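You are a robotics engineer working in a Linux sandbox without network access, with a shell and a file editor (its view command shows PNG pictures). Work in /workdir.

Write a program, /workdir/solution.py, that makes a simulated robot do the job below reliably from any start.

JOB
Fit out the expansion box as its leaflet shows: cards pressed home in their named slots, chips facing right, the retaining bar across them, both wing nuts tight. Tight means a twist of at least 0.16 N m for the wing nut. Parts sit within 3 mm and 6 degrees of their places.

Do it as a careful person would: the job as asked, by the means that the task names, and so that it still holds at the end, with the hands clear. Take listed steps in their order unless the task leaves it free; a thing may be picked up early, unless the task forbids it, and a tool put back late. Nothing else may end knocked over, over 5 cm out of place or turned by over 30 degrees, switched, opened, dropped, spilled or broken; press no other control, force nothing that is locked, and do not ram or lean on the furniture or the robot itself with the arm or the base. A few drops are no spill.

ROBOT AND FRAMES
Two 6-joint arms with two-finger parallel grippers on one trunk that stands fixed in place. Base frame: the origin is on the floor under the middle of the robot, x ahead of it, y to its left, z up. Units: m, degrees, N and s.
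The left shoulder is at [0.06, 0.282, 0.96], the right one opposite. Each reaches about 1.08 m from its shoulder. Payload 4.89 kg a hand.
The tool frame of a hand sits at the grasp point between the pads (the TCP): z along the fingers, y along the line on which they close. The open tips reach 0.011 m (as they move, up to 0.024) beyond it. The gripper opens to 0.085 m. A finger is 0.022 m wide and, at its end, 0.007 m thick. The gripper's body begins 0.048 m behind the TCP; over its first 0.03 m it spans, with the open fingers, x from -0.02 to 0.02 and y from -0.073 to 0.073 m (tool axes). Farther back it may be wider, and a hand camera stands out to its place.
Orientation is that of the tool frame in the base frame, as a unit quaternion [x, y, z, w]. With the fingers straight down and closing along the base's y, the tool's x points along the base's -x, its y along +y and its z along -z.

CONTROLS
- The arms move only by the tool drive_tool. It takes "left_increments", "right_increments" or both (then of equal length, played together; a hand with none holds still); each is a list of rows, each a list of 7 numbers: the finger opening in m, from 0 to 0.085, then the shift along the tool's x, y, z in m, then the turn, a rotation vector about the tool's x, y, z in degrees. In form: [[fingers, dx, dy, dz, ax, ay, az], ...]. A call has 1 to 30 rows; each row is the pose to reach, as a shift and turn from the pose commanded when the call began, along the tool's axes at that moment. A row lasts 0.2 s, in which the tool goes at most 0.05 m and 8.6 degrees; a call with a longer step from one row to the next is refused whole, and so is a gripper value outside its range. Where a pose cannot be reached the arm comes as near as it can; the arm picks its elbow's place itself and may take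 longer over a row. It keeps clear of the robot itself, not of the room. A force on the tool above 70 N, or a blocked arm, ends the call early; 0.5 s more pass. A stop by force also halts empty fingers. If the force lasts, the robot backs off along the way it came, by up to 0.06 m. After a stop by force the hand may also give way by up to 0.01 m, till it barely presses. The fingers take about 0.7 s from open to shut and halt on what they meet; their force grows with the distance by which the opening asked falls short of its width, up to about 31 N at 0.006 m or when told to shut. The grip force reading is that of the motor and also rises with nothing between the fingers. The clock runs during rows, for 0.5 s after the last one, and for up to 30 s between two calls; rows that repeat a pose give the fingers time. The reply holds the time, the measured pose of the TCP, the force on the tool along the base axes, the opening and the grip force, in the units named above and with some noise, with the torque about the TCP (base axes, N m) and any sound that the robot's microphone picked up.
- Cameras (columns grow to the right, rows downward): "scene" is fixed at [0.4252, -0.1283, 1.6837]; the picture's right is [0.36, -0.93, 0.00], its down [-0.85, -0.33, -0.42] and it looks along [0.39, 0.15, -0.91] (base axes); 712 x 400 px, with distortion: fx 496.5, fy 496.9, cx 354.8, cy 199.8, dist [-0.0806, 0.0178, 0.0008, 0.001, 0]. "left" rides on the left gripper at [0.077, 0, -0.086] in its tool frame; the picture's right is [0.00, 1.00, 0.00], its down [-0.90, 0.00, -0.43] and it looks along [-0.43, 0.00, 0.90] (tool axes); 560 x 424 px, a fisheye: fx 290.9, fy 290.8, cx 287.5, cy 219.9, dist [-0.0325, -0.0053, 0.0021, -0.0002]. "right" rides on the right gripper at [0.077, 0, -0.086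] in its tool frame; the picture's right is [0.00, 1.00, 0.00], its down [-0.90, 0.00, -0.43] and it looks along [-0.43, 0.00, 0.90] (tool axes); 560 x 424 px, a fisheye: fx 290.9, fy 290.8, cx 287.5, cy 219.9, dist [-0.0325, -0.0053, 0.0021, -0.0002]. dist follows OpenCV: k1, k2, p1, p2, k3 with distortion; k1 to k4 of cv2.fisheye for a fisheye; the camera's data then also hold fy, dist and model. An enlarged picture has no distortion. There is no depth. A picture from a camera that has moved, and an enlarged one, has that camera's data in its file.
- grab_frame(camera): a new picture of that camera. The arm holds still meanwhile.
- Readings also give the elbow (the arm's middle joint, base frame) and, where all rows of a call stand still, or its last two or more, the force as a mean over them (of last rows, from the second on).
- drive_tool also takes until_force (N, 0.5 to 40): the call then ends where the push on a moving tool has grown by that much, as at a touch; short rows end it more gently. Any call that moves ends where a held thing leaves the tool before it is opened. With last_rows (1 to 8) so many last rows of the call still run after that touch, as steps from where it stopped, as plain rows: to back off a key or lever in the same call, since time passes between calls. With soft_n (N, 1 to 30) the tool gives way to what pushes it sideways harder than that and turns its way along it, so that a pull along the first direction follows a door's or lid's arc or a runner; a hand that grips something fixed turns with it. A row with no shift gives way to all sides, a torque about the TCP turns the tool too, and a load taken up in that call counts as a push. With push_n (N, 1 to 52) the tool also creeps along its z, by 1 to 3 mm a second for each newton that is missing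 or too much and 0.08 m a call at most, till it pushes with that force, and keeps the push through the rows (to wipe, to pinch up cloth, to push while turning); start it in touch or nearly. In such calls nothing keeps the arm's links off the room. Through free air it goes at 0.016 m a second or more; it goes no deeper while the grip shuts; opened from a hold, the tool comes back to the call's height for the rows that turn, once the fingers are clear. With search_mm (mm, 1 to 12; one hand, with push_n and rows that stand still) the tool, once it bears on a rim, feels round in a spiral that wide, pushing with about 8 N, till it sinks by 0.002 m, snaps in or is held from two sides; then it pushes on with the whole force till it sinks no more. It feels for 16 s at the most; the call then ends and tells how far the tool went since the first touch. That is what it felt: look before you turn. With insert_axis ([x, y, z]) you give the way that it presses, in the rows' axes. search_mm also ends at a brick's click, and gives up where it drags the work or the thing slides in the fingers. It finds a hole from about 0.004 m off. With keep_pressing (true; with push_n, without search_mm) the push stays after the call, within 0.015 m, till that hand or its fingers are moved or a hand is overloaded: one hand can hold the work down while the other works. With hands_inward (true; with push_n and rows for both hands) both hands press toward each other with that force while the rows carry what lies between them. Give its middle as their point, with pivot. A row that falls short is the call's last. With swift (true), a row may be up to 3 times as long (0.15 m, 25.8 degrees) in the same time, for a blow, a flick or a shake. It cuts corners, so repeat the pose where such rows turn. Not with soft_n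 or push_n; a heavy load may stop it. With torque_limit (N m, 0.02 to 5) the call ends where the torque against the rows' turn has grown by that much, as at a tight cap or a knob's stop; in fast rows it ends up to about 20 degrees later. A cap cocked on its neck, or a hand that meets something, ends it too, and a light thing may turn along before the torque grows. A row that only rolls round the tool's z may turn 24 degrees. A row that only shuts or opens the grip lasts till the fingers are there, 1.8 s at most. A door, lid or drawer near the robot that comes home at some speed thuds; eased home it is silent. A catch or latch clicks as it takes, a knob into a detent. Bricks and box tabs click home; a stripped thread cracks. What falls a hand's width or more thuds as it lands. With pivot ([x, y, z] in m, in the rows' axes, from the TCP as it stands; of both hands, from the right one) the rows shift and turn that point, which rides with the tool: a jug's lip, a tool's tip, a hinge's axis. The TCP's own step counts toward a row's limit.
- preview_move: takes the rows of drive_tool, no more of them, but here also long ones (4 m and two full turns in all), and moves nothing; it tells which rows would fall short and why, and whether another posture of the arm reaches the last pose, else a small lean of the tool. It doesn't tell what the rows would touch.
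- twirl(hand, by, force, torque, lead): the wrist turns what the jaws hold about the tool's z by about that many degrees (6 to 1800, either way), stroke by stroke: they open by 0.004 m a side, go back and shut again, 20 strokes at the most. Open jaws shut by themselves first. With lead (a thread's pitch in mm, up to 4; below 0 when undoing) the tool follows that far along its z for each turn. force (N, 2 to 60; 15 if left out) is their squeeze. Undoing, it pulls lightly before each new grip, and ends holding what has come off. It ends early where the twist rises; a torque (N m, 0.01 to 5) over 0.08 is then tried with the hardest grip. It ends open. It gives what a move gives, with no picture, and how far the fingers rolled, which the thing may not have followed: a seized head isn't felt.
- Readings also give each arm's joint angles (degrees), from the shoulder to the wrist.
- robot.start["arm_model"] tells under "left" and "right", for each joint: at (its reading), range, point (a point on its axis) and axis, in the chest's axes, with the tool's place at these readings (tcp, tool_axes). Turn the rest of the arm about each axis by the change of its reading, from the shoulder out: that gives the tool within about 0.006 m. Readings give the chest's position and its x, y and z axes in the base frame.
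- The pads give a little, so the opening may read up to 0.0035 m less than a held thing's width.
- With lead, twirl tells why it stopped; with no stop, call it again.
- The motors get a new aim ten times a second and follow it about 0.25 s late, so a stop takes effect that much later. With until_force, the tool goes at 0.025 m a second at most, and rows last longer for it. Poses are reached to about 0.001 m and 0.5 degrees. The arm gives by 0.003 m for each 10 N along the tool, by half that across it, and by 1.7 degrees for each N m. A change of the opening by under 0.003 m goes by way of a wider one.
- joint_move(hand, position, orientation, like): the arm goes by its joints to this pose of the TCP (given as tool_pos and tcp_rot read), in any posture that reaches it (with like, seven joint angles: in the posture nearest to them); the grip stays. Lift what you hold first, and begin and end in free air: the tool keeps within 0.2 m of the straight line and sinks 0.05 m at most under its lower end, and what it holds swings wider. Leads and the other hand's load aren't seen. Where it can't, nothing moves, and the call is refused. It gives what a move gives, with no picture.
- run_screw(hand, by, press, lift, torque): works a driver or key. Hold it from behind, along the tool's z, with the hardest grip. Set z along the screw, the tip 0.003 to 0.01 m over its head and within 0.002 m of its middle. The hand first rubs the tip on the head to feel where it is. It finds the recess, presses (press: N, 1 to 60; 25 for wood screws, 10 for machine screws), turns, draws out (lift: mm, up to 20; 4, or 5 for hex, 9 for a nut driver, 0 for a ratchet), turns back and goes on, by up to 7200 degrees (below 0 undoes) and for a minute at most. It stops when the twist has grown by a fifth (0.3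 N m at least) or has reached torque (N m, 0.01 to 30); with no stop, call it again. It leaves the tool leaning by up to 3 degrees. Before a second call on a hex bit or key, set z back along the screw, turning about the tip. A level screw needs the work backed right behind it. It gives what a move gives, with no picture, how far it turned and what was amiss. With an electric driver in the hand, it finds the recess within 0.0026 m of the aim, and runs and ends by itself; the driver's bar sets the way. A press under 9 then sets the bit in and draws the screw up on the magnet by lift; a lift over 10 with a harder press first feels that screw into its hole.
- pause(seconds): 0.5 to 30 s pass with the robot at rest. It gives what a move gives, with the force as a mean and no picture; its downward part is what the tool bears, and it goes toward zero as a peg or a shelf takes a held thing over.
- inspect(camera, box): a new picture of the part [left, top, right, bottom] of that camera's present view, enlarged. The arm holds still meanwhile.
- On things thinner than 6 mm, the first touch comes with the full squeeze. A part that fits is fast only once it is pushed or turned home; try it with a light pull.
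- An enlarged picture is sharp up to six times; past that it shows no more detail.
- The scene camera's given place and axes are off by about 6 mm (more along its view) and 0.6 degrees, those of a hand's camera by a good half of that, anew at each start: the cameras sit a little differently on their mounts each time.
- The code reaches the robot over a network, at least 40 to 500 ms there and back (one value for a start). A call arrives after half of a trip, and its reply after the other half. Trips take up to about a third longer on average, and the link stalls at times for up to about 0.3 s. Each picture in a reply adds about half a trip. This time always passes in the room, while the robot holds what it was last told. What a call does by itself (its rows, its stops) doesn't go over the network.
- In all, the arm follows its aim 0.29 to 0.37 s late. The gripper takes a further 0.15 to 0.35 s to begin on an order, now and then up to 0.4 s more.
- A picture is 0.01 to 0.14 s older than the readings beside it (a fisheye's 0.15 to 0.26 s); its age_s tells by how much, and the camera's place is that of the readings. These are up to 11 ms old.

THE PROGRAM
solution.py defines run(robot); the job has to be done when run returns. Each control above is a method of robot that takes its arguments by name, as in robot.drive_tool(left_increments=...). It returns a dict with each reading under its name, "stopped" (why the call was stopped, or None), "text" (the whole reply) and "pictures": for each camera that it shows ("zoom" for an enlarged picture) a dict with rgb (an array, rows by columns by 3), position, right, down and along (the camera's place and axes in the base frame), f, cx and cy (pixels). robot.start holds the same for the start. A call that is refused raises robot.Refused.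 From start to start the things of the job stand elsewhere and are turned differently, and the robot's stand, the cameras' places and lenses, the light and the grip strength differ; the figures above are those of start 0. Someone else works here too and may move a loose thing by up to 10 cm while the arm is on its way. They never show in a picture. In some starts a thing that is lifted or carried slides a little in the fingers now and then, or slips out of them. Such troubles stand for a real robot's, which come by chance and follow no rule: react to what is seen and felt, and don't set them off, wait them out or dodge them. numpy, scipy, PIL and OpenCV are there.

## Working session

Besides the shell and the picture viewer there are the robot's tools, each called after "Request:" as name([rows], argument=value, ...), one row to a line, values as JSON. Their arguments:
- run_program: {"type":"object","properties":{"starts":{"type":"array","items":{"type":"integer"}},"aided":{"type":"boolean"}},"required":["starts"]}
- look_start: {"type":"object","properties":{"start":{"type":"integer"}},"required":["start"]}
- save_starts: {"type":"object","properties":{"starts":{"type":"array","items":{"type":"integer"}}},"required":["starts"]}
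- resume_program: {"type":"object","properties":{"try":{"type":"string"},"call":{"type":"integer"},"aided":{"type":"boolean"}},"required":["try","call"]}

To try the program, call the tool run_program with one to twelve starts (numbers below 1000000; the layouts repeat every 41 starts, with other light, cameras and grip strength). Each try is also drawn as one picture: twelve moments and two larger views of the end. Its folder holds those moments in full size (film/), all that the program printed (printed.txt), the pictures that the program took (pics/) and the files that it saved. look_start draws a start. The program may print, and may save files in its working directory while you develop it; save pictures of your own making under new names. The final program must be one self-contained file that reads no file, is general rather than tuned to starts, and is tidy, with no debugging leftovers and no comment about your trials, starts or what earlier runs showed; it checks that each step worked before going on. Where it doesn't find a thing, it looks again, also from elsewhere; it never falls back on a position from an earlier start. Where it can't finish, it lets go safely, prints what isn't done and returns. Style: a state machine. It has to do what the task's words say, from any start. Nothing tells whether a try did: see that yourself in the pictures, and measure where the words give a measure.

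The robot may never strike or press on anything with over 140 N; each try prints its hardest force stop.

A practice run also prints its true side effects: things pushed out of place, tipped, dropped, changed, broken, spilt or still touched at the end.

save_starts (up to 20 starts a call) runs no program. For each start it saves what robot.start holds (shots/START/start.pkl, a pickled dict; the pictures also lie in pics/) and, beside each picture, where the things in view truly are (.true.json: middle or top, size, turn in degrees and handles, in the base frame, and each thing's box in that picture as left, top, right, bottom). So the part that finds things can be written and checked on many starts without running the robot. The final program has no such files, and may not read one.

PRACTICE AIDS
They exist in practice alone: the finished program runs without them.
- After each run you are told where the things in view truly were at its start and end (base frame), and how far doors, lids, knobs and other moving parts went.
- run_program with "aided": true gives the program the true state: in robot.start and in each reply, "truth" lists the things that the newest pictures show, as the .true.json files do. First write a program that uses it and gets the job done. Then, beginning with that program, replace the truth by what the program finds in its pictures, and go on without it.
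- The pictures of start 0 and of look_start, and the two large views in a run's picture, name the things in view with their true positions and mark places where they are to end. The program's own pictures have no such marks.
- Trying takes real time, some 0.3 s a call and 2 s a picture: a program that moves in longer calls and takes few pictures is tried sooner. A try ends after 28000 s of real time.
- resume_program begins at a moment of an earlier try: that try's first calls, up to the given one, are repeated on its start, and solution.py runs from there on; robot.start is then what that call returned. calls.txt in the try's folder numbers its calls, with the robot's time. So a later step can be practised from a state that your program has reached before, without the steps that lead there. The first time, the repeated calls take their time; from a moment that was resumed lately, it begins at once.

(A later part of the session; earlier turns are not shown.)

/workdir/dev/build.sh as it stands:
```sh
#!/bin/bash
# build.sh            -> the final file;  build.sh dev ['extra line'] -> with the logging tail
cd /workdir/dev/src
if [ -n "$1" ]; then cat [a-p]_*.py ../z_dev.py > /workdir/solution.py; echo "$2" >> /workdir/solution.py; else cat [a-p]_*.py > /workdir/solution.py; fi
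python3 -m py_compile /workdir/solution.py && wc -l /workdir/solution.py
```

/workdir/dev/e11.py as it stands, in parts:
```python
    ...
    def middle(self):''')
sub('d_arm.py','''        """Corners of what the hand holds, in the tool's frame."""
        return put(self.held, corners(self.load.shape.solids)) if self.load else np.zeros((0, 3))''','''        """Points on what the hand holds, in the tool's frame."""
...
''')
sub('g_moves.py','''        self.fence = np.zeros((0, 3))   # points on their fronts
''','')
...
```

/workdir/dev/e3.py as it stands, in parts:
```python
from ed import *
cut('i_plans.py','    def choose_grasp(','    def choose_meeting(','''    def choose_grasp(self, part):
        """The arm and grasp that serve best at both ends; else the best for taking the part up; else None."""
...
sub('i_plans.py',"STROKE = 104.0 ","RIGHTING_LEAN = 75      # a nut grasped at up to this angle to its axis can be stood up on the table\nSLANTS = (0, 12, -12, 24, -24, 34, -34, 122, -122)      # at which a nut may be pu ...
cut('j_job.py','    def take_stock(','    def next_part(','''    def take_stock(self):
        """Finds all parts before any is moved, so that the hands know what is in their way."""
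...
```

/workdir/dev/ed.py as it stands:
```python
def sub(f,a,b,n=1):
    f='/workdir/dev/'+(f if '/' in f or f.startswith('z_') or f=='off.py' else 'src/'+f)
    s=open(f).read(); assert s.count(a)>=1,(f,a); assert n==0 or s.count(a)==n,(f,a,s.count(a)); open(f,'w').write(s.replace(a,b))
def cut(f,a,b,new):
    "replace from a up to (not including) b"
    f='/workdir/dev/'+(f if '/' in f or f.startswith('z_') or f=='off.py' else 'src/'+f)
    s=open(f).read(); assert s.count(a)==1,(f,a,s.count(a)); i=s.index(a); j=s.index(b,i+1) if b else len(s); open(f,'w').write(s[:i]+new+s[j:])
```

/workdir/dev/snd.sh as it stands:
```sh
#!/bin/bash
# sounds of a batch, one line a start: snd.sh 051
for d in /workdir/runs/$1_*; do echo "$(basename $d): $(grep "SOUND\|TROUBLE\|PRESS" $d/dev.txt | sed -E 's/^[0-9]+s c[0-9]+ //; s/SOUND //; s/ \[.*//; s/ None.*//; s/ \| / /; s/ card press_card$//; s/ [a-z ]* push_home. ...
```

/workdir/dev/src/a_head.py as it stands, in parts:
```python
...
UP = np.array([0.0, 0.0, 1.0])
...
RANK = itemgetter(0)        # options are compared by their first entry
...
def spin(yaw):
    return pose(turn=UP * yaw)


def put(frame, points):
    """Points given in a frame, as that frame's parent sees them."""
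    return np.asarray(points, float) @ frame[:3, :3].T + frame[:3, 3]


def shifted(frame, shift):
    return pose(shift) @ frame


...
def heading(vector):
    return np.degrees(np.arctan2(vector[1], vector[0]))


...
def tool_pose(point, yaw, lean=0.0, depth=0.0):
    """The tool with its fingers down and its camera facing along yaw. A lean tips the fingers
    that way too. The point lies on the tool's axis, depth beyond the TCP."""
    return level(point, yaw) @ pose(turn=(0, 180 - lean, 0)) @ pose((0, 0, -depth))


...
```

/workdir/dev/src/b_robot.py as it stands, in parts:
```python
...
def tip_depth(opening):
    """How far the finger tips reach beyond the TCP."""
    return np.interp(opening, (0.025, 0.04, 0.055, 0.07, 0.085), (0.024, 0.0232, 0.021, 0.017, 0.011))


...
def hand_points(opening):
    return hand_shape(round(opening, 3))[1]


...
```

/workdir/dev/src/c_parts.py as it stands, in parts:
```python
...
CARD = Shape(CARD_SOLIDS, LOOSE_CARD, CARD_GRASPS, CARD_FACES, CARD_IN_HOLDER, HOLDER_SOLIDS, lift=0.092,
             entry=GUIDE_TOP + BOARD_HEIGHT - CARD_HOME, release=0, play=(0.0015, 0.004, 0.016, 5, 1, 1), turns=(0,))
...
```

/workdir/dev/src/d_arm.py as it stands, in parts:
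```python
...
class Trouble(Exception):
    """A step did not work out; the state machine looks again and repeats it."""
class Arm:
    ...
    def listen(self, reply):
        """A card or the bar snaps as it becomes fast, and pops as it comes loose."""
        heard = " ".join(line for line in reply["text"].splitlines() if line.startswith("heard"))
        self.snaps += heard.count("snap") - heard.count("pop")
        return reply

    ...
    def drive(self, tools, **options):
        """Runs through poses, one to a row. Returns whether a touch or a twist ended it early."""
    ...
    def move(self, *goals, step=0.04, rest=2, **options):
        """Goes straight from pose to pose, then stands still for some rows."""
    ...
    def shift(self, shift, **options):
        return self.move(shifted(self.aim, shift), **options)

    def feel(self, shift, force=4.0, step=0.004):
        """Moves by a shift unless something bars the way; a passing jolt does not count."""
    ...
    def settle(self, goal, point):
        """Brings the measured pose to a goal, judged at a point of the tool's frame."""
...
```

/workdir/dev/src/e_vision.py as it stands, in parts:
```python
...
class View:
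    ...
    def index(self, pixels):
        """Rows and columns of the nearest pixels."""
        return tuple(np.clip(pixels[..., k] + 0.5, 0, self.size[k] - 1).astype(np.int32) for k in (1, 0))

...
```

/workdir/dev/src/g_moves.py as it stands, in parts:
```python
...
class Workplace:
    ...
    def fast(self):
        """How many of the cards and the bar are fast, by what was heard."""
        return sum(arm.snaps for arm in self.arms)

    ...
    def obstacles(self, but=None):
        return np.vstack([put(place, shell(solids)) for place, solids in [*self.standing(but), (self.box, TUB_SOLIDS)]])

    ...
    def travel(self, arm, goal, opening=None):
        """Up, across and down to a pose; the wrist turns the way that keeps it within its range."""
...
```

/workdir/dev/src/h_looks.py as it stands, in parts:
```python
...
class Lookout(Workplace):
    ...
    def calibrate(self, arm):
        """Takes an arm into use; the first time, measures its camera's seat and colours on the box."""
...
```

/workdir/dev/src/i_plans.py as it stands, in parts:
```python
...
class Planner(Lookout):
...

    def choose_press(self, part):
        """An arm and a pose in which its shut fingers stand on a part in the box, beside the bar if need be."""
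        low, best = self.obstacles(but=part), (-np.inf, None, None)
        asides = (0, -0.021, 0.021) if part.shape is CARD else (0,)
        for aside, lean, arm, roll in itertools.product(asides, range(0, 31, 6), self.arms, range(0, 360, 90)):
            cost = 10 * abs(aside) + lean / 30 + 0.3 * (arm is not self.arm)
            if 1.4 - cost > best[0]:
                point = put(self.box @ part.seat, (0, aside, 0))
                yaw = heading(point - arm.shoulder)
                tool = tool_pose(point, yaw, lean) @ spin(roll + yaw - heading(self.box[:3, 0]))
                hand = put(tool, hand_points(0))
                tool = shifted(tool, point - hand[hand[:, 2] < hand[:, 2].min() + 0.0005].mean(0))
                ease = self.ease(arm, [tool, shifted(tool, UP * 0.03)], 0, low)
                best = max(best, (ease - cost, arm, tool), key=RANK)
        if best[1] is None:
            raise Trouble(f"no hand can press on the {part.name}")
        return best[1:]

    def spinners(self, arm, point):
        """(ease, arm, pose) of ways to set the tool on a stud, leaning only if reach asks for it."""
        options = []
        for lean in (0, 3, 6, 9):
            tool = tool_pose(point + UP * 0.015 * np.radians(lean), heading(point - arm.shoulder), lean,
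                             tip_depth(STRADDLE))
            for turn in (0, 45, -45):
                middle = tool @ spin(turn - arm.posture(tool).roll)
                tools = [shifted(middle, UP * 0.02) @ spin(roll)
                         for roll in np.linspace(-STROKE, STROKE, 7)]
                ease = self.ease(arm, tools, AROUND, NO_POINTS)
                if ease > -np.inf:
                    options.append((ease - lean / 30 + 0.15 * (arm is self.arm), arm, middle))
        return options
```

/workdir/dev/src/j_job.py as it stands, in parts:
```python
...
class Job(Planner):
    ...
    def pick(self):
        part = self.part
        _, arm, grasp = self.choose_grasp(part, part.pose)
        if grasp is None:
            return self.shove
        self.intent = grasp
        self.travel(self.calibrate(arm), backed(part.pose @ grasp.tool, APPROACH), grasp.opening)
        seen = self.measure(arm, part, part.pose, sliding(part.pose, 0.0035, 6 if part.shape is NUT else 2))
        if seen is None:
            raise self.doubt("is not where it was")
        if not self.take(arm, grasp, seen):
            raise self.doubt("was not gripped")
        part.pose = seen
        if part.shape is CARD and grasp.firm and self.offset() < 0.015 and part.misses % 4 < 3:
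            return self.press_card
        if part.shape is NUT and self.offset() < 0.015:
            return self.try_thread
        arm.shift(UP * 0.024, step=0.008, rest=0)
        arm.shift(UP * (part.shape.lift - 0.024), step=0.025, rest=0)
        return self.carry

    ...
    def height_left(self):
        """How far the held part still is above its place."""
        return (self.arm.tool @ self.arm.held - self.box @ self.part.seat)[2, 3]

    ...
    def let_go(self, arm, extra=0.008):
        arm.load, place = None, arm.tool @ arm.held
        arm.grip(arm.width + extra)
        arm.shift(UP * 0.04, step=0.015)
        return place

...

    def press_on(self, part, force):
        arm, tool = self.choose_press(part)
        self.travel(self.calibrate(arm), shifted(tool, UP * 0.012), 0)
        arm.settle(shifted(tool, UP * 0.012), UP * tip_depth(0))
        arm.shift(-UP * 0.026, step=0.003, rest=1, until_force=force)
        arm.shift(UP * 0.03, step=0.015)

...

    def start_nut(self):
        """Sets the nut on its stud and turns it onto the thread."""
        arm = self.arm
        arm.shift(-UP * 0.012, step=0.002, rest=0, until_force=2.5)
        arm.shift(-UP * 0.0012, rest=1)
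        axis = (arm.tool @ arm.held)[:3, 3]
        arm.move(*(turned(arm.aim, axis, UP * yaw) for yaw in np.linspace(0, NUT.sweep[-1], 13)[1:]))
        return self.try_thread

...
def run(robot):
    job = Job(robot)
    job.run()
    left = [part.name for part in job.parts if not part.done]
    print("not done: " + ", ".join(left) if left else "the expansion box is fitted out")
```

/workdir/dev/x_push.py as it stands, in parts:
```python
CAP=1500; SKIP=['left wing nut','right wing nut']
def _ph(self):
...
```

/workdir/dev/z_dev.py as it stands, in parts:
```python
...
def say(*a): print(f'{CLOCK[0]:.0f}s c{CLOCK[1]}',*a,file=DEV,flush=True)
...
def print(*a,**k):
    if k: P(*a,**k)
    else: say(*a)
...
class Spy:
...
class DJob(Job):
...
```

Request:
run_program(starts=[222,224,227,217], aided=true)

```text
start 222: the program ran to its end; ended at 1376 s after 797 calls; force stops 0; side effects: none; picture: runs/052_start222/film.png
truly, at the start (base frame, m): expansion box middle [0.494, -0.524, 0.8], turned -127.0 degrees; retaining bar middle [0.649, -0.353, 0.759], turned -42.0 degrees; memory card middle [0.251, -0.693, 0.788], turned -125.0 degrees; video card middle [0.315, -0.603, 0.788], turned 55.0 degrees; sound card middle [0.23, -0.722, 0.788], turned -125.0 degrees; disk card middle [0.292, -0.634, 0.788], turned -125.0 degrees; printer card middle [0.273, -0.662, 0.788], turned 55.0 degrees; wing nut middle [0.742, -0.206, 0.748], turned -49.0 degrees; wing nut middle [0.779, -0.3, 0.748], turned -116.0 degrees; folded club t-shirt middle [0.721, 0.11, 0.771], turned -134.0 degrees; card holder middle [0.272, -0.663, 0.752], turned -125.0 degrees; stick shaft middle [-0.075, -0.993, 0.788], turned -135.0 degrees; folded club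 t-shirt middle [0.726, 0.111, 0.75], turned -136.0 degrees; bar rest middle [0.649, -0.353, 0.747], turned -132.0 degrees; gate plate middle [-0.103, -0.964, 0.761], turned -135.0 degrees; parts rest middle [-0.091, -0.977, 0.749], turned -135.0 degrees
truly, at the end (base frame, m): expansion box middle [0.493, -0.524, 0.8], turned -127.0 degrees; retaining bar middle [0.501, -0.529, 0.849], turned -127.0 degrees; memory card middle [0.544, -0.471, 0.801], turned -127.0 degrees; video card middle [0.522, -0.5, 0.801], turned -127.0 degrees; sound card middle [0.5, -0.529, 0.801], turned -127.0 degrees; disk card middle [0.478, -0.557, 0.801], turned -127.0 degrees; printer card middle [0.456, -0.586, 0.801], turned -127.0 degrees; wing nut middle [0.742, -0.206, 0.748], turned -49.0 degrees; wing nut middle [0.779, -0.3, 0.748], turned -116.0 degrees; card holder middle [0.272, -0.663, 0.752], turned -125.0 degrees
0 troubles; left: [] fast 4 [1376.1, 797] 88 views 784s real

start 224: the program ran to its end; ended at 1003 s after 650 calls; force stops 0; side effects: none; picture: runs/052_start224/film.png
truly, at the start (base frame, m): expansion box middle [0.724, -0.086, 0.8], turned -78.0 degrees; retaining bar middle [0.743, 0.105, 0.759], turned -6.0 degrees; memory card middle [0.691, -0.384, 0.788], turned -98.0 degrees; video card middle [0.707, -0.275, 0.788], turned 82.0 degrees; sound card middle [0.686, -0.42, 0.788], turned -98.0 degrees; disk card middle [0.701, -0.313, 0.788], turned -98.0 degrees; printer card middle [0.697, -0.347, 0.788], turned 82.0 degrees; wing nut middle [0.802, 0.225, 0.748], turned 138.0 degrees; wing nut middle [0.908, 0.233, 0.748], turned 15.0 degrees; bar rest middle [0.743, 0.105, 0.747], turned -96.0 degrees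; card holder middle [0.696, -0.348, 0.752], turned -98.0 degrees; expansion box leaflet middle [0.936, -0.076, 0.889], turned -91.0 degrees
truly, at the end (base frame, m): expansion box middle [0.724, -0.086, 0.8], turned -78.0 degrees; retaining bar middle [0.733, -0.083, 0.849], turned -78.0 degrees; memory card middle [0.718, -0.013, 0.801], turned -78.0 degrees; video card middle [0.725, -0.049, 0.801], turned -78.0 degrees; sound card middle [0.732, -0.084, 0.801], turned -78.0 degrees; disk card middle [0.74, -0.119, 0.801], turned -78.0 degrees; printer card middle [0.747, -0.154, 0.801], turned -78.0 degrees; wing nut middle [0.802, 0.225, 0.748], turned 138.0 degrees; wing nut middle [0.908, 0.233, 0.748], turned 15.0 degrees; folded club t-shirt middle [0.482, 0.538, 0.771], turned -89.0 degrees; folded club t-shirt middle [0.485, 0.542, 0.75], turned -91.0 degrees; microswitch middle [0.533, -0.739, 0.745], turned 70.0 degrees
0 troubles; left: [] fast 5 [1002.6, 650] 98 views 661s real

start 227: the program ran to its end; ended at 1142 s after 702 calls; force stops 0; side effects: none; picture: runs/052_start227/film.png
truly, at the start (base frame, m): expansion box middle [0.495, 0.485, 0.8], turned -51.0 degrees; retaining bar middle [0.35, 0.622, 0.759], turned 72.0 degrees; memory card middle [0.686, 0.249, 0.788], turned -64.0 degrees; video card middle [0.638, 0.348, 0.788], turned 116.0 degrees; sound card middle [0.702, 0.216, 0.788], turned -64.0 degrees; disk card middle [0.655, 0.314, 0.788], turned -64.0 degrees; printer card middle [0.669, 0.283, 0.788], turned 116.0 degrees; wing nut middle [0.237, 0.739, 0.748], turned -142.0 degrees; wing nut middle [0.366, 0.786, 0.748], turned -30.0 degrees; bar rest middle [0.35, 0.622, 0.747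], turned -18.0 degrees; card holder middle [0.67, 0.282, 0.752], turned -64.0 degrees; microswitch middle [0.794, -0.111, 0.745], turned 115.0 degrees; expansion box leaflet middle [0.643, 0.604, 0.889], turned -48.0 degrees
truly, at the end (base frame, m): expansion box middle [0.494, 0.485, 0.8], turned -51.0 degrees; retaining bar middle [0.502, 0.49, 0.849], turned -51.0 degrees; memory card middle [0.456, 0.546, 0.801], turned -51.0 degrees; video card middle [0.479, 0.518, 0.801], turned -51.0 degrees; sound card middle [0.501, 0.49, 0.801], turned -52.0 degrees; disk card middle [0.524, 0.462, 0.801], turned -51.0 degrees; printer card middle [0.546, 0.434, 0.801], turned -51.0 degrees; wing nut middle [0.237, 0.739, 0.748], turned -142.0 degrees; wing nut middle [0.366, 0.786, 0.748], turned -30.0 degrees
0 troubles; left: [] fast 4 [1141.8, 702] 86 views 691s real

start 217: the program ran to its end; ended at 1186 s after 675 calls; force stops 0; side effects: none; picture: runs/052_start217/film.png
truly, at the start (base frame, m): expansion box middle [0.858, -0.084, 0.8], turned -101.0 degrees; retaining bar middle [0.858, 0.106, 0.759], turned -11.0 degrees; memory card middle [0.813, -0.407, 0.788], turned -99.0 degrees; video card middle [0.829, -0.298, 0.788], turned 81.0 degrees; sound card middle [0.807, -0.442, 0.788], turned -99.0 degrees; disk card middle [0.824, -0.335, 0.788], turned -99.0 degrees; printer card middle [0.818, -0.369, 0.788], turned 81.0 degrees; wing nut middle [0.838, 0.265, 0.748], turned -65.0 degrees; wing nut middle [0.889, 0.181, 0.748], turned 58.0 degrees; bar rest middle [0.858, 0.106, 0.747], turned -101.0 degrees; card holder middle [0.818, -0.37, 0.752], turned -99.0 degrees; microswitch middle [0.633, -0.74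, 0.745], turned 70.0 degrees
truly, at the end (base frame, m): expansion box middle [0.858, -0.084, 0.8], turned -101.0 degrees; retaining bar middle [0.866, -0.086, 0.849], turned 79.0 degrees; memory card middle [0.88, -0.015, 0.801], turned -101.0 degrees; video card middle [0.873, -0.051, 0.801], turned -101.0 degrees; sound card middle [0.866, -0.086, 0.801], turned -101.0 degrees; disk card middle [0.859, -0.121, 0.801], turned -101.0 degrees; printer card middle [0.852, -0.157, 0.801], turned -101.0 degrees; wing nut middle [0.838, 0.265, 0.748], turned -65.0 degrees; wing nut middle [0.889, 0.181, 0.748], turned 58.0 degrees; folded club t-shirt middle [0.582, 0.538, 0.771], turned -89.0 degrees; folded club t-shirt middle [0.585, 0.542, 0.75], turned -91.0 degrees
0 troubles; left: [] fast 5 [1185.5, 675] 92 views 692s real
```

```bash
cd /workdir/dev; cp old/solution_047.py /workdir/solution.py; ./snd.sh 052; grep -h "stopped\|Trace\|Error" /workdir/runs/052_*/dev.txt | cut -c1-160 | head
```

```text
052_start217: snap memory;PRESS memory 12/11;snap video;PRESS video 6/11;snap sound;PRESS sound 0/0;snap disk;PRESS disk 0/-0;pop!;PRESS disk 0/-0;snap!;snap printer;PRESS printer 0/-0;PRESS 0/0;PRESS memory 18/31;PRESS video 12/32;PRESS sound 6/32;PRESS disk 6/32;PRESS printer 6/32;PRESS 0/0;PRESS memory 18/31;PRESS video 12/32;PRESS sound 6/32;PRESS disk 6/32;PRESS printer 6/32;PRESS 0/0;PRESS 0/0;PRESS printer 6/32;pop!;PRESS disk 6/32;PRESS sound 6/32;PRESS video 12/32;PRESS memory 18/31;pop!;PRESS 0/0;PRESS printer 6/32;snap!;PRESS disk 6/32;PRESS sound 6/32;PRESS video 12/32;PRESS memory 18/31;snap!;
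052_start222: snap memory;PRESS memory 0/0;pop!;PRESS memory 0/0;PRESS memory 0/0;snap video;PRESS video 0/0;PRESS video 0/0;PRESS memory 0/-0;snap!;snap sound;PRESS sound 0/-0;snap disk;PRESS disk 0/0;snap printer;PRESS printer 0/-0;pop!;PRESS printer 0/-0;PRESS disk 0/-0;PRESS sound 0/-0;PRESS video 0/0;pop!;PRESS memory 0/-0;pop!;PRESS printer 0/-0;snap!;PRESS disk 0/-0;pop!;PRESS sound 0/-0;PRESS video 0/0;PRESS memory 0/-0;PRESS 0/-0;PRESS memory 6/32;PRESS video 6/32;snap!;pop!;PRESS sound 6/32;PRESS disk 6/32;snap!;PRESS printer 6/32;PRESS 0/-0;PRESS memory 6/32;snap!;PRESS video 6/32;snap!;PRESS sound 6/32;PRESS disk 6/32;PRESS printer 6/32;pop!;PRESS 0/-0;PRESS 0/-0;PRESS printer 6/32;snap!;PRESS disk 6/32;PRESS sound 6/32;PRESS video 6/32;pop!;PRESS memory 6/32;PRESS 0/-0;PRESS printer 6/32;PRESS disk 6/32;PRESS sound 6/32;PRESS video 6/32;snap!;pop!;PRESS memory 6/32;
052_start224: snap memory;PRESS memory 0/0;snap video;PRESS video 0/0;snap sound;PRESS sound 0/-0;snap disk;PRESS disk 0/0;snap printer;PRESS printer 0/-0;PRESS 0/0;PRESS memory 6/32;pop!;PRESS video 6/32;PRESS sound 6/32;PRESS disk 6/32;PRESS printer 6/32;PRESS 0/0;PRESS memory 6/32;snap!;PRESS video 6/32;PRESS sound 6/32;PRESS disk 6/32;PRESS printer 6/32;PRESS 0/0;PRESS 0/0;PRESS printer 6/32;PRESS disk 6/32;pop!;PRESS sound 6/32;PRESS video 6/32;PRESS memory 6/32;PRESS 0/0;PRESS printer 6/32;PRESS disk 6/32;snap!;PRESS sound 6/32;PRESS video 6/32;PRESS memory 6/32;
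052_start227: snap memory;PRESS memory 0/0;snap video;PRESS video 0/0;snap sound;PRESS sound 0/0;snap disk;PRESS disk 0/0;pop!;PRESS disk 0/0;snap!;PRESS printer 0/0;snap!;pop!;PRESS printer 0/0;PRESS disk 0/0;PRESS sound 0/0;PRESS video 0/0;PRESS memory 0/0;PRESS printer 0/0;snap!;pop!;PRESS disk 0/0;PRESS sound 0/0;PRESS video 0/0;PRESS memory 0/0;PRESS 0/-0;PRESS memory 6/32;PRESS video 6/32;pop!;PRESS sound 6/32;PRESS disk 6/32;PRESS printer 6/32;PRESS 0/-0;PRESS memory 6/32;PRESS video 6/32;PRESS sound 6/32;PRESS disk 6/32;PRESS printer 6/32;snap!;PRESS 0/-0;PRESS 0/-0;PRESS printer 6/32;PRESS disk 6/32;pop!;PRESS sound 6/32;PRESS video 6/32;snap!;PRESS memory 6/32;PRESS 0/-0;PRESS printer 6/32;PRESS disk 6/32;snap!;PRESS sound 6/32;PRESS video 6/32;pop!;PRESS memory 6/32;
```

```bash
cd /workdir/dev; cat > x_step.py <<'EOF'
CAP=1500; SKIP=['left wing nut','right wing nut','retaining bar']
HEARD=[]
_tk=Spy.take
def _take(s,rep):
    _tk(s,rep); HEARD.extend(l[7:] for l in rep['text'].splitlines() if l.startswith('heard'))
Spy.take=_take
def tz(name): return next((t['centre'][2]*1000 for t in TR['now'] if t['name']==name),0)
def ramp(arm,dz,stop,n,tag):
    out=[]; z0=arm.tool[2,3]
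    for k in range(n):
        HEARD.clear(); arm.shift(UP*dz,rest=2); out.append(f'{arm.force[2]:.0f}'+''.join(f'<{h} {arm.force[0]:.0f},{arm.force[1]:.0f}>' for h in HEARD))
        if stop(): break
    say('RAMP',tag,' '.join(out),f'| {(arm.tool[2,3]-z0)*1000:.1f}')
def _press(self):
    arm,p=self.arm,self.part; k=self.parts.index(p)
    arm.feel(UP*(0.003-self.height_left()),force=10)
    if k%2==0:
        ramp(arm,-.0008,lambda:arm.force[2]>35,22,f'{k} grip down')
        ramp(arm,.0012,lambda:self.height_left()>.005,20,f'{k} grip up')
        b=self.fast; ramp(arm,-.0008,lambda:arm.force[2]>10 or self.fast>b,20,f'{k} grip down')
        HEARD.clear(); p.pose=self.let_go(arm); say('RAMP let go',HEARD)
    else:
        p.pose=self.let_go(arm); arm,tool=self.choose_press(p)
        self.travel(self.calibrate(arm),shifted(tool,UP*.003),0); arm.settle(shifted(tool,UP*.003),UP*.024)
        for _ in range(2):
            ramp(arm,-.0008,lambda:arm.force[2]>35,22,f'{k} tip down')
            ramp(arm,.0012,lambda:arm.force[2]<1,20,f'{k} tip up')
        arm.shift(UP*.03)
    return self.next_part
_press.__name__='press_card'; DJob.press_card=_press
EOF
./build.sh dev "$(cat x_step.py)"
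```

```text
2586 /workdir/solution.py
```

Request:
run_program(starts=[222,227], aided=true)

```text
start 222: the program ran to its end; ended at 1001 s after 575 calls; force stops 0; side effects: none; picture: runs/053_start222/film.png
truly, at the start (base frame, m): expansion box middle [0.494, -0.524, 0.8], turned -127.0 degrees; retaining bar middle [0.649, -0.353, 0.759], turned -42.0 degrees; memory card middle [0.251, -0.693, 0.788], turned -125.0 degrees; video card middle [0.315, -0.603, 0.788], turned 55.0 degrees; sound card middle [0.23, -0.722, 0.788], turned -125.0 degrees; disk card middle [0.292, -0.634, 0.788], turned -125.0 degrees; printer card middle [0.273, -0.662, 0.788], turned 55.0 degrees; wing nut middle [0.742, -0.206, 0.748], turned -49.0 degrees; wing nut middle [0.779, -0.3, 0.748], turned -116.0 degrees; folded club t-shirt middle [0.721, 0.11, 0.771], turned -134.0 degrees; card holder middle [0.272, -0.663, 0.752], turned -125.0 degrees; stick shaft middle [-0.075, -0.993, 0.788], turned -135.0 degrees; folded club t-shirt middle [0.726, 0.111, 0.75], turned -136.0 degrees; bar rest middle [0.649, -0.353, 0.747], turned -132.0 degrees; gate plate middle [-0.103, -0.964, 0.761], turned -135.0 degrees; parts rest middle [-0.091, -0.977, 0.749], turned -135.0 degrees
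truly, at the end (base frame, m): expansion box middle [0.494, -0.524, 0.8], turned -127.0 degrees; retaining bar middle [0.649, -0.353, 0.759], turned -42.0 degrees; memory card middle [0.545, -0.472, 0.801], turned -128.0 degrees; video card middle [0.522, -0.501, 0.801], turned -127.0 degrees; sound card middle [0.501, -0.529, 0.801], turned -127.0 degrees; disk card middle [0.479, -0.558, 0.801], turned -128.0 degrees; printer card middle [0.457, -0.587, 0.801], turned -127.0 degrees; wing nut middle [0.742, -0.206, 0.748], turned -49.0 degrees; wing nut middle [0.779, -0.3, 0.748], turned -116.0 degrees; card holder middle [0.272, -0.663, 0.752], turned -125.0 degrees
0 troubles; left: [] fast 4 [1001.2, 575] 60 views 685s real

start 227: the program ran to its end; ended at 875 s after 538 calls; force stops 0; side effects: none; picture: runs/053_start227/film.png
truly, at the start (base frame, m): expansion box middle [0.495, 0.485, 0.8], turned -51.0 degrees; retaining bar middle [0.35, 0.622, 0.759], turned 72.0 degrees; memory card middle [0.686, 0.249, 0.788], turned -64.0 degrees; video card middle [0.638, 0.348, 0.788], turned 116.0 degrees; sound card middle [0.702, 0.216, 0.788], turned -64.0 degrees; disk card middle [0.655, 0.314, 0.788], turned -64.0 degrees; printer card middle [0.669, 0.283, 0.788], turned 116.0 degrees; wing nut middle [0.237, 0.739, 0.748], turned -142.0 degrees; wing nut middle [0.366, 0.786, 0.748], turned -30.0 degrees; bar rest middle [0.35, 0.622, 0.747], turned -18.0 degrees; card holder middle [0.67, 0.282, 0.752], turned -64.0 degrees; microswitch middle [0.794, -0.111, 0.745], turned 115.0 degrees; expansion box leaflet middle [0.643, 0.604, 0.889], turned -48.0 degrees
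truly, at the end (base frame, m): expansion box middle [0.495, 0.485, 0.8], turned -51.0 degrees; retaining bar middle [0.35, 0.622, 0.759], turned 72.0 degrees; memory card middle [0.457, 0.547, 0.801], turned -51.0 degrees; video card middle [0.479, 0.519, 0.801], turned -52.0 degrees; sound card middle [0.502, 0.491, 0.801], turned -52.0 degrees; disk card middle [0.524, 0.462, 0.801], turned -51.0 degrees; printer card middle [0.546, 0.434, 0.801], turned -52.0 degrees; wing nut middle [0.237, 0.739, 0.748], turned -142.0 degrees; wing nut middle [0.366, 0.786, 0.748], turned -30.0 degrees
1 troubles; left: [] fast 4 [874.8, 538] 61 views 582s real
```

```bash
cd /workdir/dev; cp old/solution_047.py /workdir/solution.py; grep -h "RAMP\|TROUBLE\|stopped" /workdir/runs/053_*/dev.txt | sed -E 's/^[0-9]+s c[0-9]+ (RAMP )?//' | cut -c1-200
```

```text
0 grip down -0 -0 -1 2 3<snap -1,-1> 3 5 8 8 13 13 15 18 21 23 25 25 26 26 25 25 26 | -8.5
0 grip up 23 20 16 12 8 7 2 -1 -3 -1<pop 2,-2> -1 -1 -1 -2 -1 -1 | 9.5
0 grip down -1 -0 -0 -0 -0 -0 -0 -0 -0 0 3 2<snap -0,1> | -9.5
let go []
1 tip down 0 1 3 3<snap -0,1> 6 10 11 14 13 16 18 21 26 28 28 30 31 31 35 | -2.1
1 tip up 33 31 26 24 21 19 16 13 8 5 1<pop 0,-0> | -0.3
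1 tip down 3 5<snap -0,1> 8 11 13 15 16 18 18 20 23 25 26 28 30 33 33 37 | 0.2
1 tip up 34 33 29 26 25 21 18 15 13 7 5 3 0<pop 0,-0> | 0.0
2 grip down -0 -0 1 2 3<snap 1,-1> 3 6 8 11 13 14 17 19 22 22 24 26 26 26 26 26 26 | -7.1
2 grip up 25 22 19 16 11 8 6 3 0 -4 -8 -0<pop -0,-1> -1 -1 -0 -1 -0 | 10.1
2 grip down -0 0 -0 -1 0 0 0 -0 1 1 1 2 2 4<snap -2,1> | -10.2
let go []
3 tip down -0 1 3 4<snap -0,0> 5 5 7 10 13 15 15 18 20 23 25 25 28 30 33 35 | -2.6
3 tip up 33 28 28 25 20 18 15 12 8 5 3<pop 1,-1> 1<snap 0,-0> | 0.3
3 tip down -0 2<pop 0,0> 5<snap -1,1> 6 8 10 12 17 17 18 20 23 23 26 29 30 33 36 | -0.3
3 tip up 32 28 26 24 21 18 15 12 10 5 3 0 | 1.2
4 grip down -0 -0 2 2 4 4 5 8 11<snap -2,8> 11 13 16 17 21 23 22 25 28 30 30 33 35 | -4.2
4 grip up 33 27 25 23 23 20 15 11 8 6 1 1 0<pop -2,2> -2 -2 -1 | 6.0
4 grip down -0 -0 -0 -0 -0 2 3 4 5 8<snap -2,5> | -4.9
let go []
TROUBLE carry the memory card slipped out of the left hand
1 tip down -0 0 2 3<snap -0,-0> 3 6 9 11 12 14 16 19 22 22 25 27 29 32 32 34 37 | -2.2
1 tip up 34 32 29 27 22 19 16 14 9 6 3 0 | 0.4
1 tip down 3 3 5 8 10 10 13 16 18 18 21 23 26 29 31 31 33 36 | -0.2
1 tip up 34 31 28 24 21 18 16 13 11 5 3 0 | 0.2
2 grip down -0 -1 -1 2 2 3<snap -1,-1> 6 8 9 11 14 16 19 22 22 24 27 28 32 32 35 | -3.4
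2 grip up 32 30 27 24 22 17 14 11 7 3 1 -1 -7 -10 -0<pop -1,-1> -1 | 5.7
2 grip down -1 -1 -0 -1 -1 -0 0 2 3<snap -2,-1> | -5.8
let go []
3 tip down 0 -0 2 3 3<snap -1,0> 6 8 8 11 13 16 16 18 21 23 26 28 31 31 34 36 | -3.3
3 tip up 34 31 27 24 21 19 16 11 8 6 3 0 | 0.2
3 tip down 1 2 5 8 10 10 12 15 18 20 20 23 25 27 28 30 33 35 | -0.1
3 tip up 33 30 26 23 20 18 15 10 8 5 3<pop 1,1> 1 | 0.1
4 grip down -1 -1 1 3 3<snap -1,1> 4 6 8 11 11 14 18 19 21 23 26 28 31 31 34 36 | -3.0
4 grip up 34 29 26 23 21 16 13 11 8 3 0 -1<pop -0,0> -0 -0 -1 -1 -1 | 6.0
4 grip down -1 -0 -0 -0 -0 -1 2 2 3 4 6 8 8 11<snap -3,-0> | -6.1
let go []
```

```bash
cd /workdir/dev; cat > x_ways.py <<'EOF'
CAP=2500; SKIP=['left wing nut','right wing nut','retaining bar']
def _ph(self):
    p=self.part; k=self.parts.index(p)
    base=getattr(self,'base',0); arm,tool=self.choose_press(p); at=lambda z: shifted(tool,UP*z)
    self.travel(self.calibrate(arm),at(.012),0); arm.settle(at(.012),UP*.024); res={}
    def pos(d,lift,**o): arm.drive([at(z) for z in np.linspace(.008,-d,5)]+[at(-d)]*2+[at(z) for z in lift],**o)
    def F(f,step): arm.drive([at(z) for z in np.arange(.008,-.012,-step)]+[at(.015)],until_force=f,last_rows=1)
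    ways=dict(A=lambda:pos(.004,[.03]),B=lambda:pos(.0025,[.03]),G=lambda:pos(.004,[0,.004,.012]),F6=lambda:F(6,.002),F12=lambda:F(12,.003))
    for n in range(5*(k!=2)):
        for name,way in ways.items():
            way(); res[name]=res.get(name,'')+str(self.fast-base); arm.move(at(.012),rest=1)
    say('WAYS',k,res); self.base=self.fast
    return self.next_part
_ph.__name__='push_home'; DJob.push_home=_ph
EOF
./build.sh dev "$(cat x_ways.py)"
```

```text
2570 /workdir/solution.py
```

Request:
run_program(starts=[222,227], aided=true)

```text
start 222: the program ran to its end; ended at 1122 s after 577 calls; force stops 0; side effects: none; picture: runs/054_start222/film.png
truly, at the start (base frame, m): expansion box middle [0.494, -0.524, 0.8], turned -127.0 degrees; retaining bar middle [0.649, -0.353, 0.759], turned -42.0 degrees; memory card middle [0.251, -0.693, 0.788], turned -125.0 degrees; video card middle [0.315, -0.603, 0.788], turned 55.0 degrees; sound card middle [0.23, -0.722, 0.788], turned -125.0 degrees; disk card middle [0.292, -0.634, 0.788], turned -125.0 degrees; printer card middle [0.273, -0.662, 0.788], turned 55.0 degrees; wing nut middle [0.742, -0.206, 0.748], turned -49.0 degrees; wing nut middle [0.779, -0.3, 0.748], turned -116.0 degrees; folded club t-shirt middle [0.721, 0.11, 0.771], turned -134.0 degrees; card holder middle [0.272, -0.663, 0.752], turned -125.0 degrees; stick shaft middle [-0.075, -0.993, 0.788], turned -135.0 degrees; folded club t-shirt middle [0.726, 0.111, 0.75], turned -136.0 degrees; bar rest middle [0.649, -0.353, 0.747], turned -132.0 degrees; gate plate middle [-0.103, -0.964, 0.761], turned -135.0 degrees; parts rest middle [-0.091, -0.977, 0.749], turned -135.0 degrees
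truly, at the end (base frame, m): expansion box middle [0.494, -0.524, 0.8], turned -127.0 degrees; retaining bar middle [0.649, -0.353, 0.759], turned -42.0 degrees; memory card middle [0.544, -0.472, 0.801], turned -127.0 degrees; video card middle [0.522, -0.501, 0.801], turned -127.0 degrees; sound card middle [0.5, -0.529, 0.801], turned -127.0 degrees; disk card middle [0.479, -0.558, 0.801], turned -127.0 degrees; printer card middle [0.457, -0.586, 0.801], turned -127.0 degrees; wing nut middle [0.742, -0.206, 0.748], turned -49.0 degrees; wing nut middle [0.779, -0.3, 0.748], turned -116.0 degrees; card holder middle [0.272, -0.663, 0.752], turned -125.0 degrees
1 troubles; left: [] fast 5 [1121.6, 577] 80 views 662s real

start 227: the program ran to its end; ended at 982 s after 535 calls; force stops 0; side effects: none; picture: runs/054_start227/film.png
truly, at the start (base frame, m): expansion box middle [0.495, 0.485, 0.8], turned -51.0 degrees; retaining bar middle [0.35, 0.622, 0.759], turned 72.0 degrees; memory card middle [0.686, 0.249, 0.788], turned -64.0 degrees; video card middle [0.638, 0.348, 0.788], turned 116.0 degrees; sound card middle [0.702, 0.216, 0.788], turned -64.0 degrees; disk card middle [0.655, 0.314, 0.788], turned -64.0 degrees; printer card middle [0.669, 0.283, 0.788], turned 116.0 degrees; wing nut middle [0.237, 0.739, 0.748], turned -142.0 degrees; wing nut middle [0.366, 0.786, 0.748], turned -30.0 degrees; bar rest middle [0.35, 0.622, 0.747], turned -18.0 degrees; card holder middle [0.67, 0.282, 0.752], turned -64.0 degrees; microswitch middle [0.794, -0.111, 0.745], turned 115.0 degrees; expansion box leaflet middle [0.643, 0.604, 0.889], turned -48.0 degrees
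truly, at the end (base frame, m): expansion box middle [0.495, 0.485, 0.8], turned -51.0 degrees; retaining bar middle [0.35, 0.622, 0.759], turned 72.0 degrees; memory card middle [0.456, 0.547, 0.801], turned -52.0 degrees; video card middle [0.479, 0.519, 0.801], turned -52.0 degrees; sound card middle [0.501, 0.49, 0.801], turned -51.0 degrees; disk card middle [0.524, 0.463, 0.801], turned -51.0 degrees; printer card middle [0.546, 0.434, 0.801], turned -51.0 degrees; wing nut middle [0.237, 0.739, 0.748], turned -142.0 degrees; wing nut middle [0.366, 0.786, 0.748], turned -30.0 degrees
0 troubles; left: [] fast 4 [982.1, 535] 76 views 608s real
```

```bash
cd /workdir/dev; cp old/solution_047.py /workdir/solution.py; grep -h "WAYS\|TROUBLE\|stopped" /workdir/runs/054_*/dev.txt | sed -E 's/^[0-9]+s c[0-9]+ (RAMP )?//' | cut -c1-200 | uniq | head -20
```

```text
TROUBLE pick the memory card slipped out of the right hand
WAYS 0 {'A': '11111', 'B': '01111', 'G': '11111', 'F6': '11111', 'F12': '11111'}
WAYS 1 {'A': '11111', 'B': '11111', 'G': '01111', 'F6': '11111', 'F12': '11111'}
WAYS 2 {}
WAYS 3 {'A': '11111', 'B': '11111', 'G': '11111', 'F6': '11111', 'F12': '11111'}
WAYS 4 {'A': '11111', 'B': '11111', 'G': '11111', 'F6': '11111', 'F12': '11111'}
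WAYS 0 {'A': '11111', 'B': '11111', 'G': '11111', 'F6': '11111', 'F12': '11111'}
WAYS 1 {'A': '01111', 'B': '11111', 'G': '11111', 'F6': '11111', 'F12': '11111'}
WAYS 2 {}
WAYS 3 {'A': '01111', 'B': '11111', 'G': '11111', 'F6': '11111', 'F12': '11111'}
WAYS 4 {'A': '11111', 'B': '11111', 'G': '11111', 'F6': '11111', 'F12': '11111'}
```

```bash
cd /workdir/dev; python3 - <<'EOF'
from ed import *
sub('d_arm.py','A card or the bar snaps as','A card snaps as')
sub('g_moves.py','How many of the cards and the bar are fast','How many cards are fast')
cut('j_job.py','    def press_on(self, part, force):','    def start_nut(self):','''    def press_on(self, card):
        """Presses on a card's handle and lifts off in the same move, for a lingering touch can work it loose."""
        arm, tool = self.choose_press(card)
        way = [shifted(tool, UP * rise) for rise in np.linspace(0.012, -0.012, 9)]
        self.travel(self.calibrate(arm), way[0], 0)
        arm.settle(way[0], UP * tip_depth(0))
        arm.drive(way[1:] + way[:1], until_force=12, last_rows=1)

    def push_home(self):
        """While a snap is wanting, the shut fingers press on the cards in turn, the latest first."""
        cards = [part for part in self.parts[::-1] if part.shape is CARD and part.done]
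        latest = [self.part] * (self.part.shape is CARD)
        for card in 2 * latest + 2 * (latest + cards):
            if self.fast < len(latest + cards):
                print(f"a card is not fast: pressing on the {card.name}")
                self.press_on(card)
        return self.next_part

''')
cut('i_plans.py','    def choose_press(self, part):','    def spinners(','''    def choose_press(self, card):
        """An arm and a pose in which its shut fingers stand on a card in the box, beside the bar if need be."""
        low, best = self.obstacles(but=card), (-np.inf, None, None)
        for aside, lean, arm in itertools.product((0, -0.021, 0.021), range(0, 31, 6), self.arms):
            point = put(self.box @ card.seat, (0, aside, 0))
            yaw, cost = heading(point - arm.shoulder), 10 * abs(aside) + lean / 30 + 0.3 * (arm is not self.arm)
            for roll in range(0, 360, 90) if 1.4 - cost > best[0] else ():
                tool = tool_pose(point, yaw, lean) @ spin(roll + yaw - heading(self.box[:3, 0]))
                hand = put(tool, hand_points(0))
                tool = shifted(tool, point - hand[hand[:, 2] < hand[:, 2].min() + 0.0005].mean(0))
                ease = self.ease(arm, [tool, shifted(tool, UP * 0.03)], 0, low)
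                best = max(best, (ease - cost, arm, tool), key=RANK)
        if best[1] is None:
            raise Trouble(f"no hand can press on the {card.name}")
        return best[1:]

''')
sub('j_job.py','''    left = [part.name for part in job.parts if not part.done]
''','''    left = [part.name for part in job.parts if not part.done]
    if job.fast < sum(part.done for part in job.parts if part.shape is CARD):
        left.append("pressing every card home")
''')
EOF
awk 'length>120 {print FILENAME": "FNR}' src/[a-p]_*.py; cp -r src old/src_055; ./build.sh dev 'CAP=2400'
```

```text
2560 /workdir/solution.py
```

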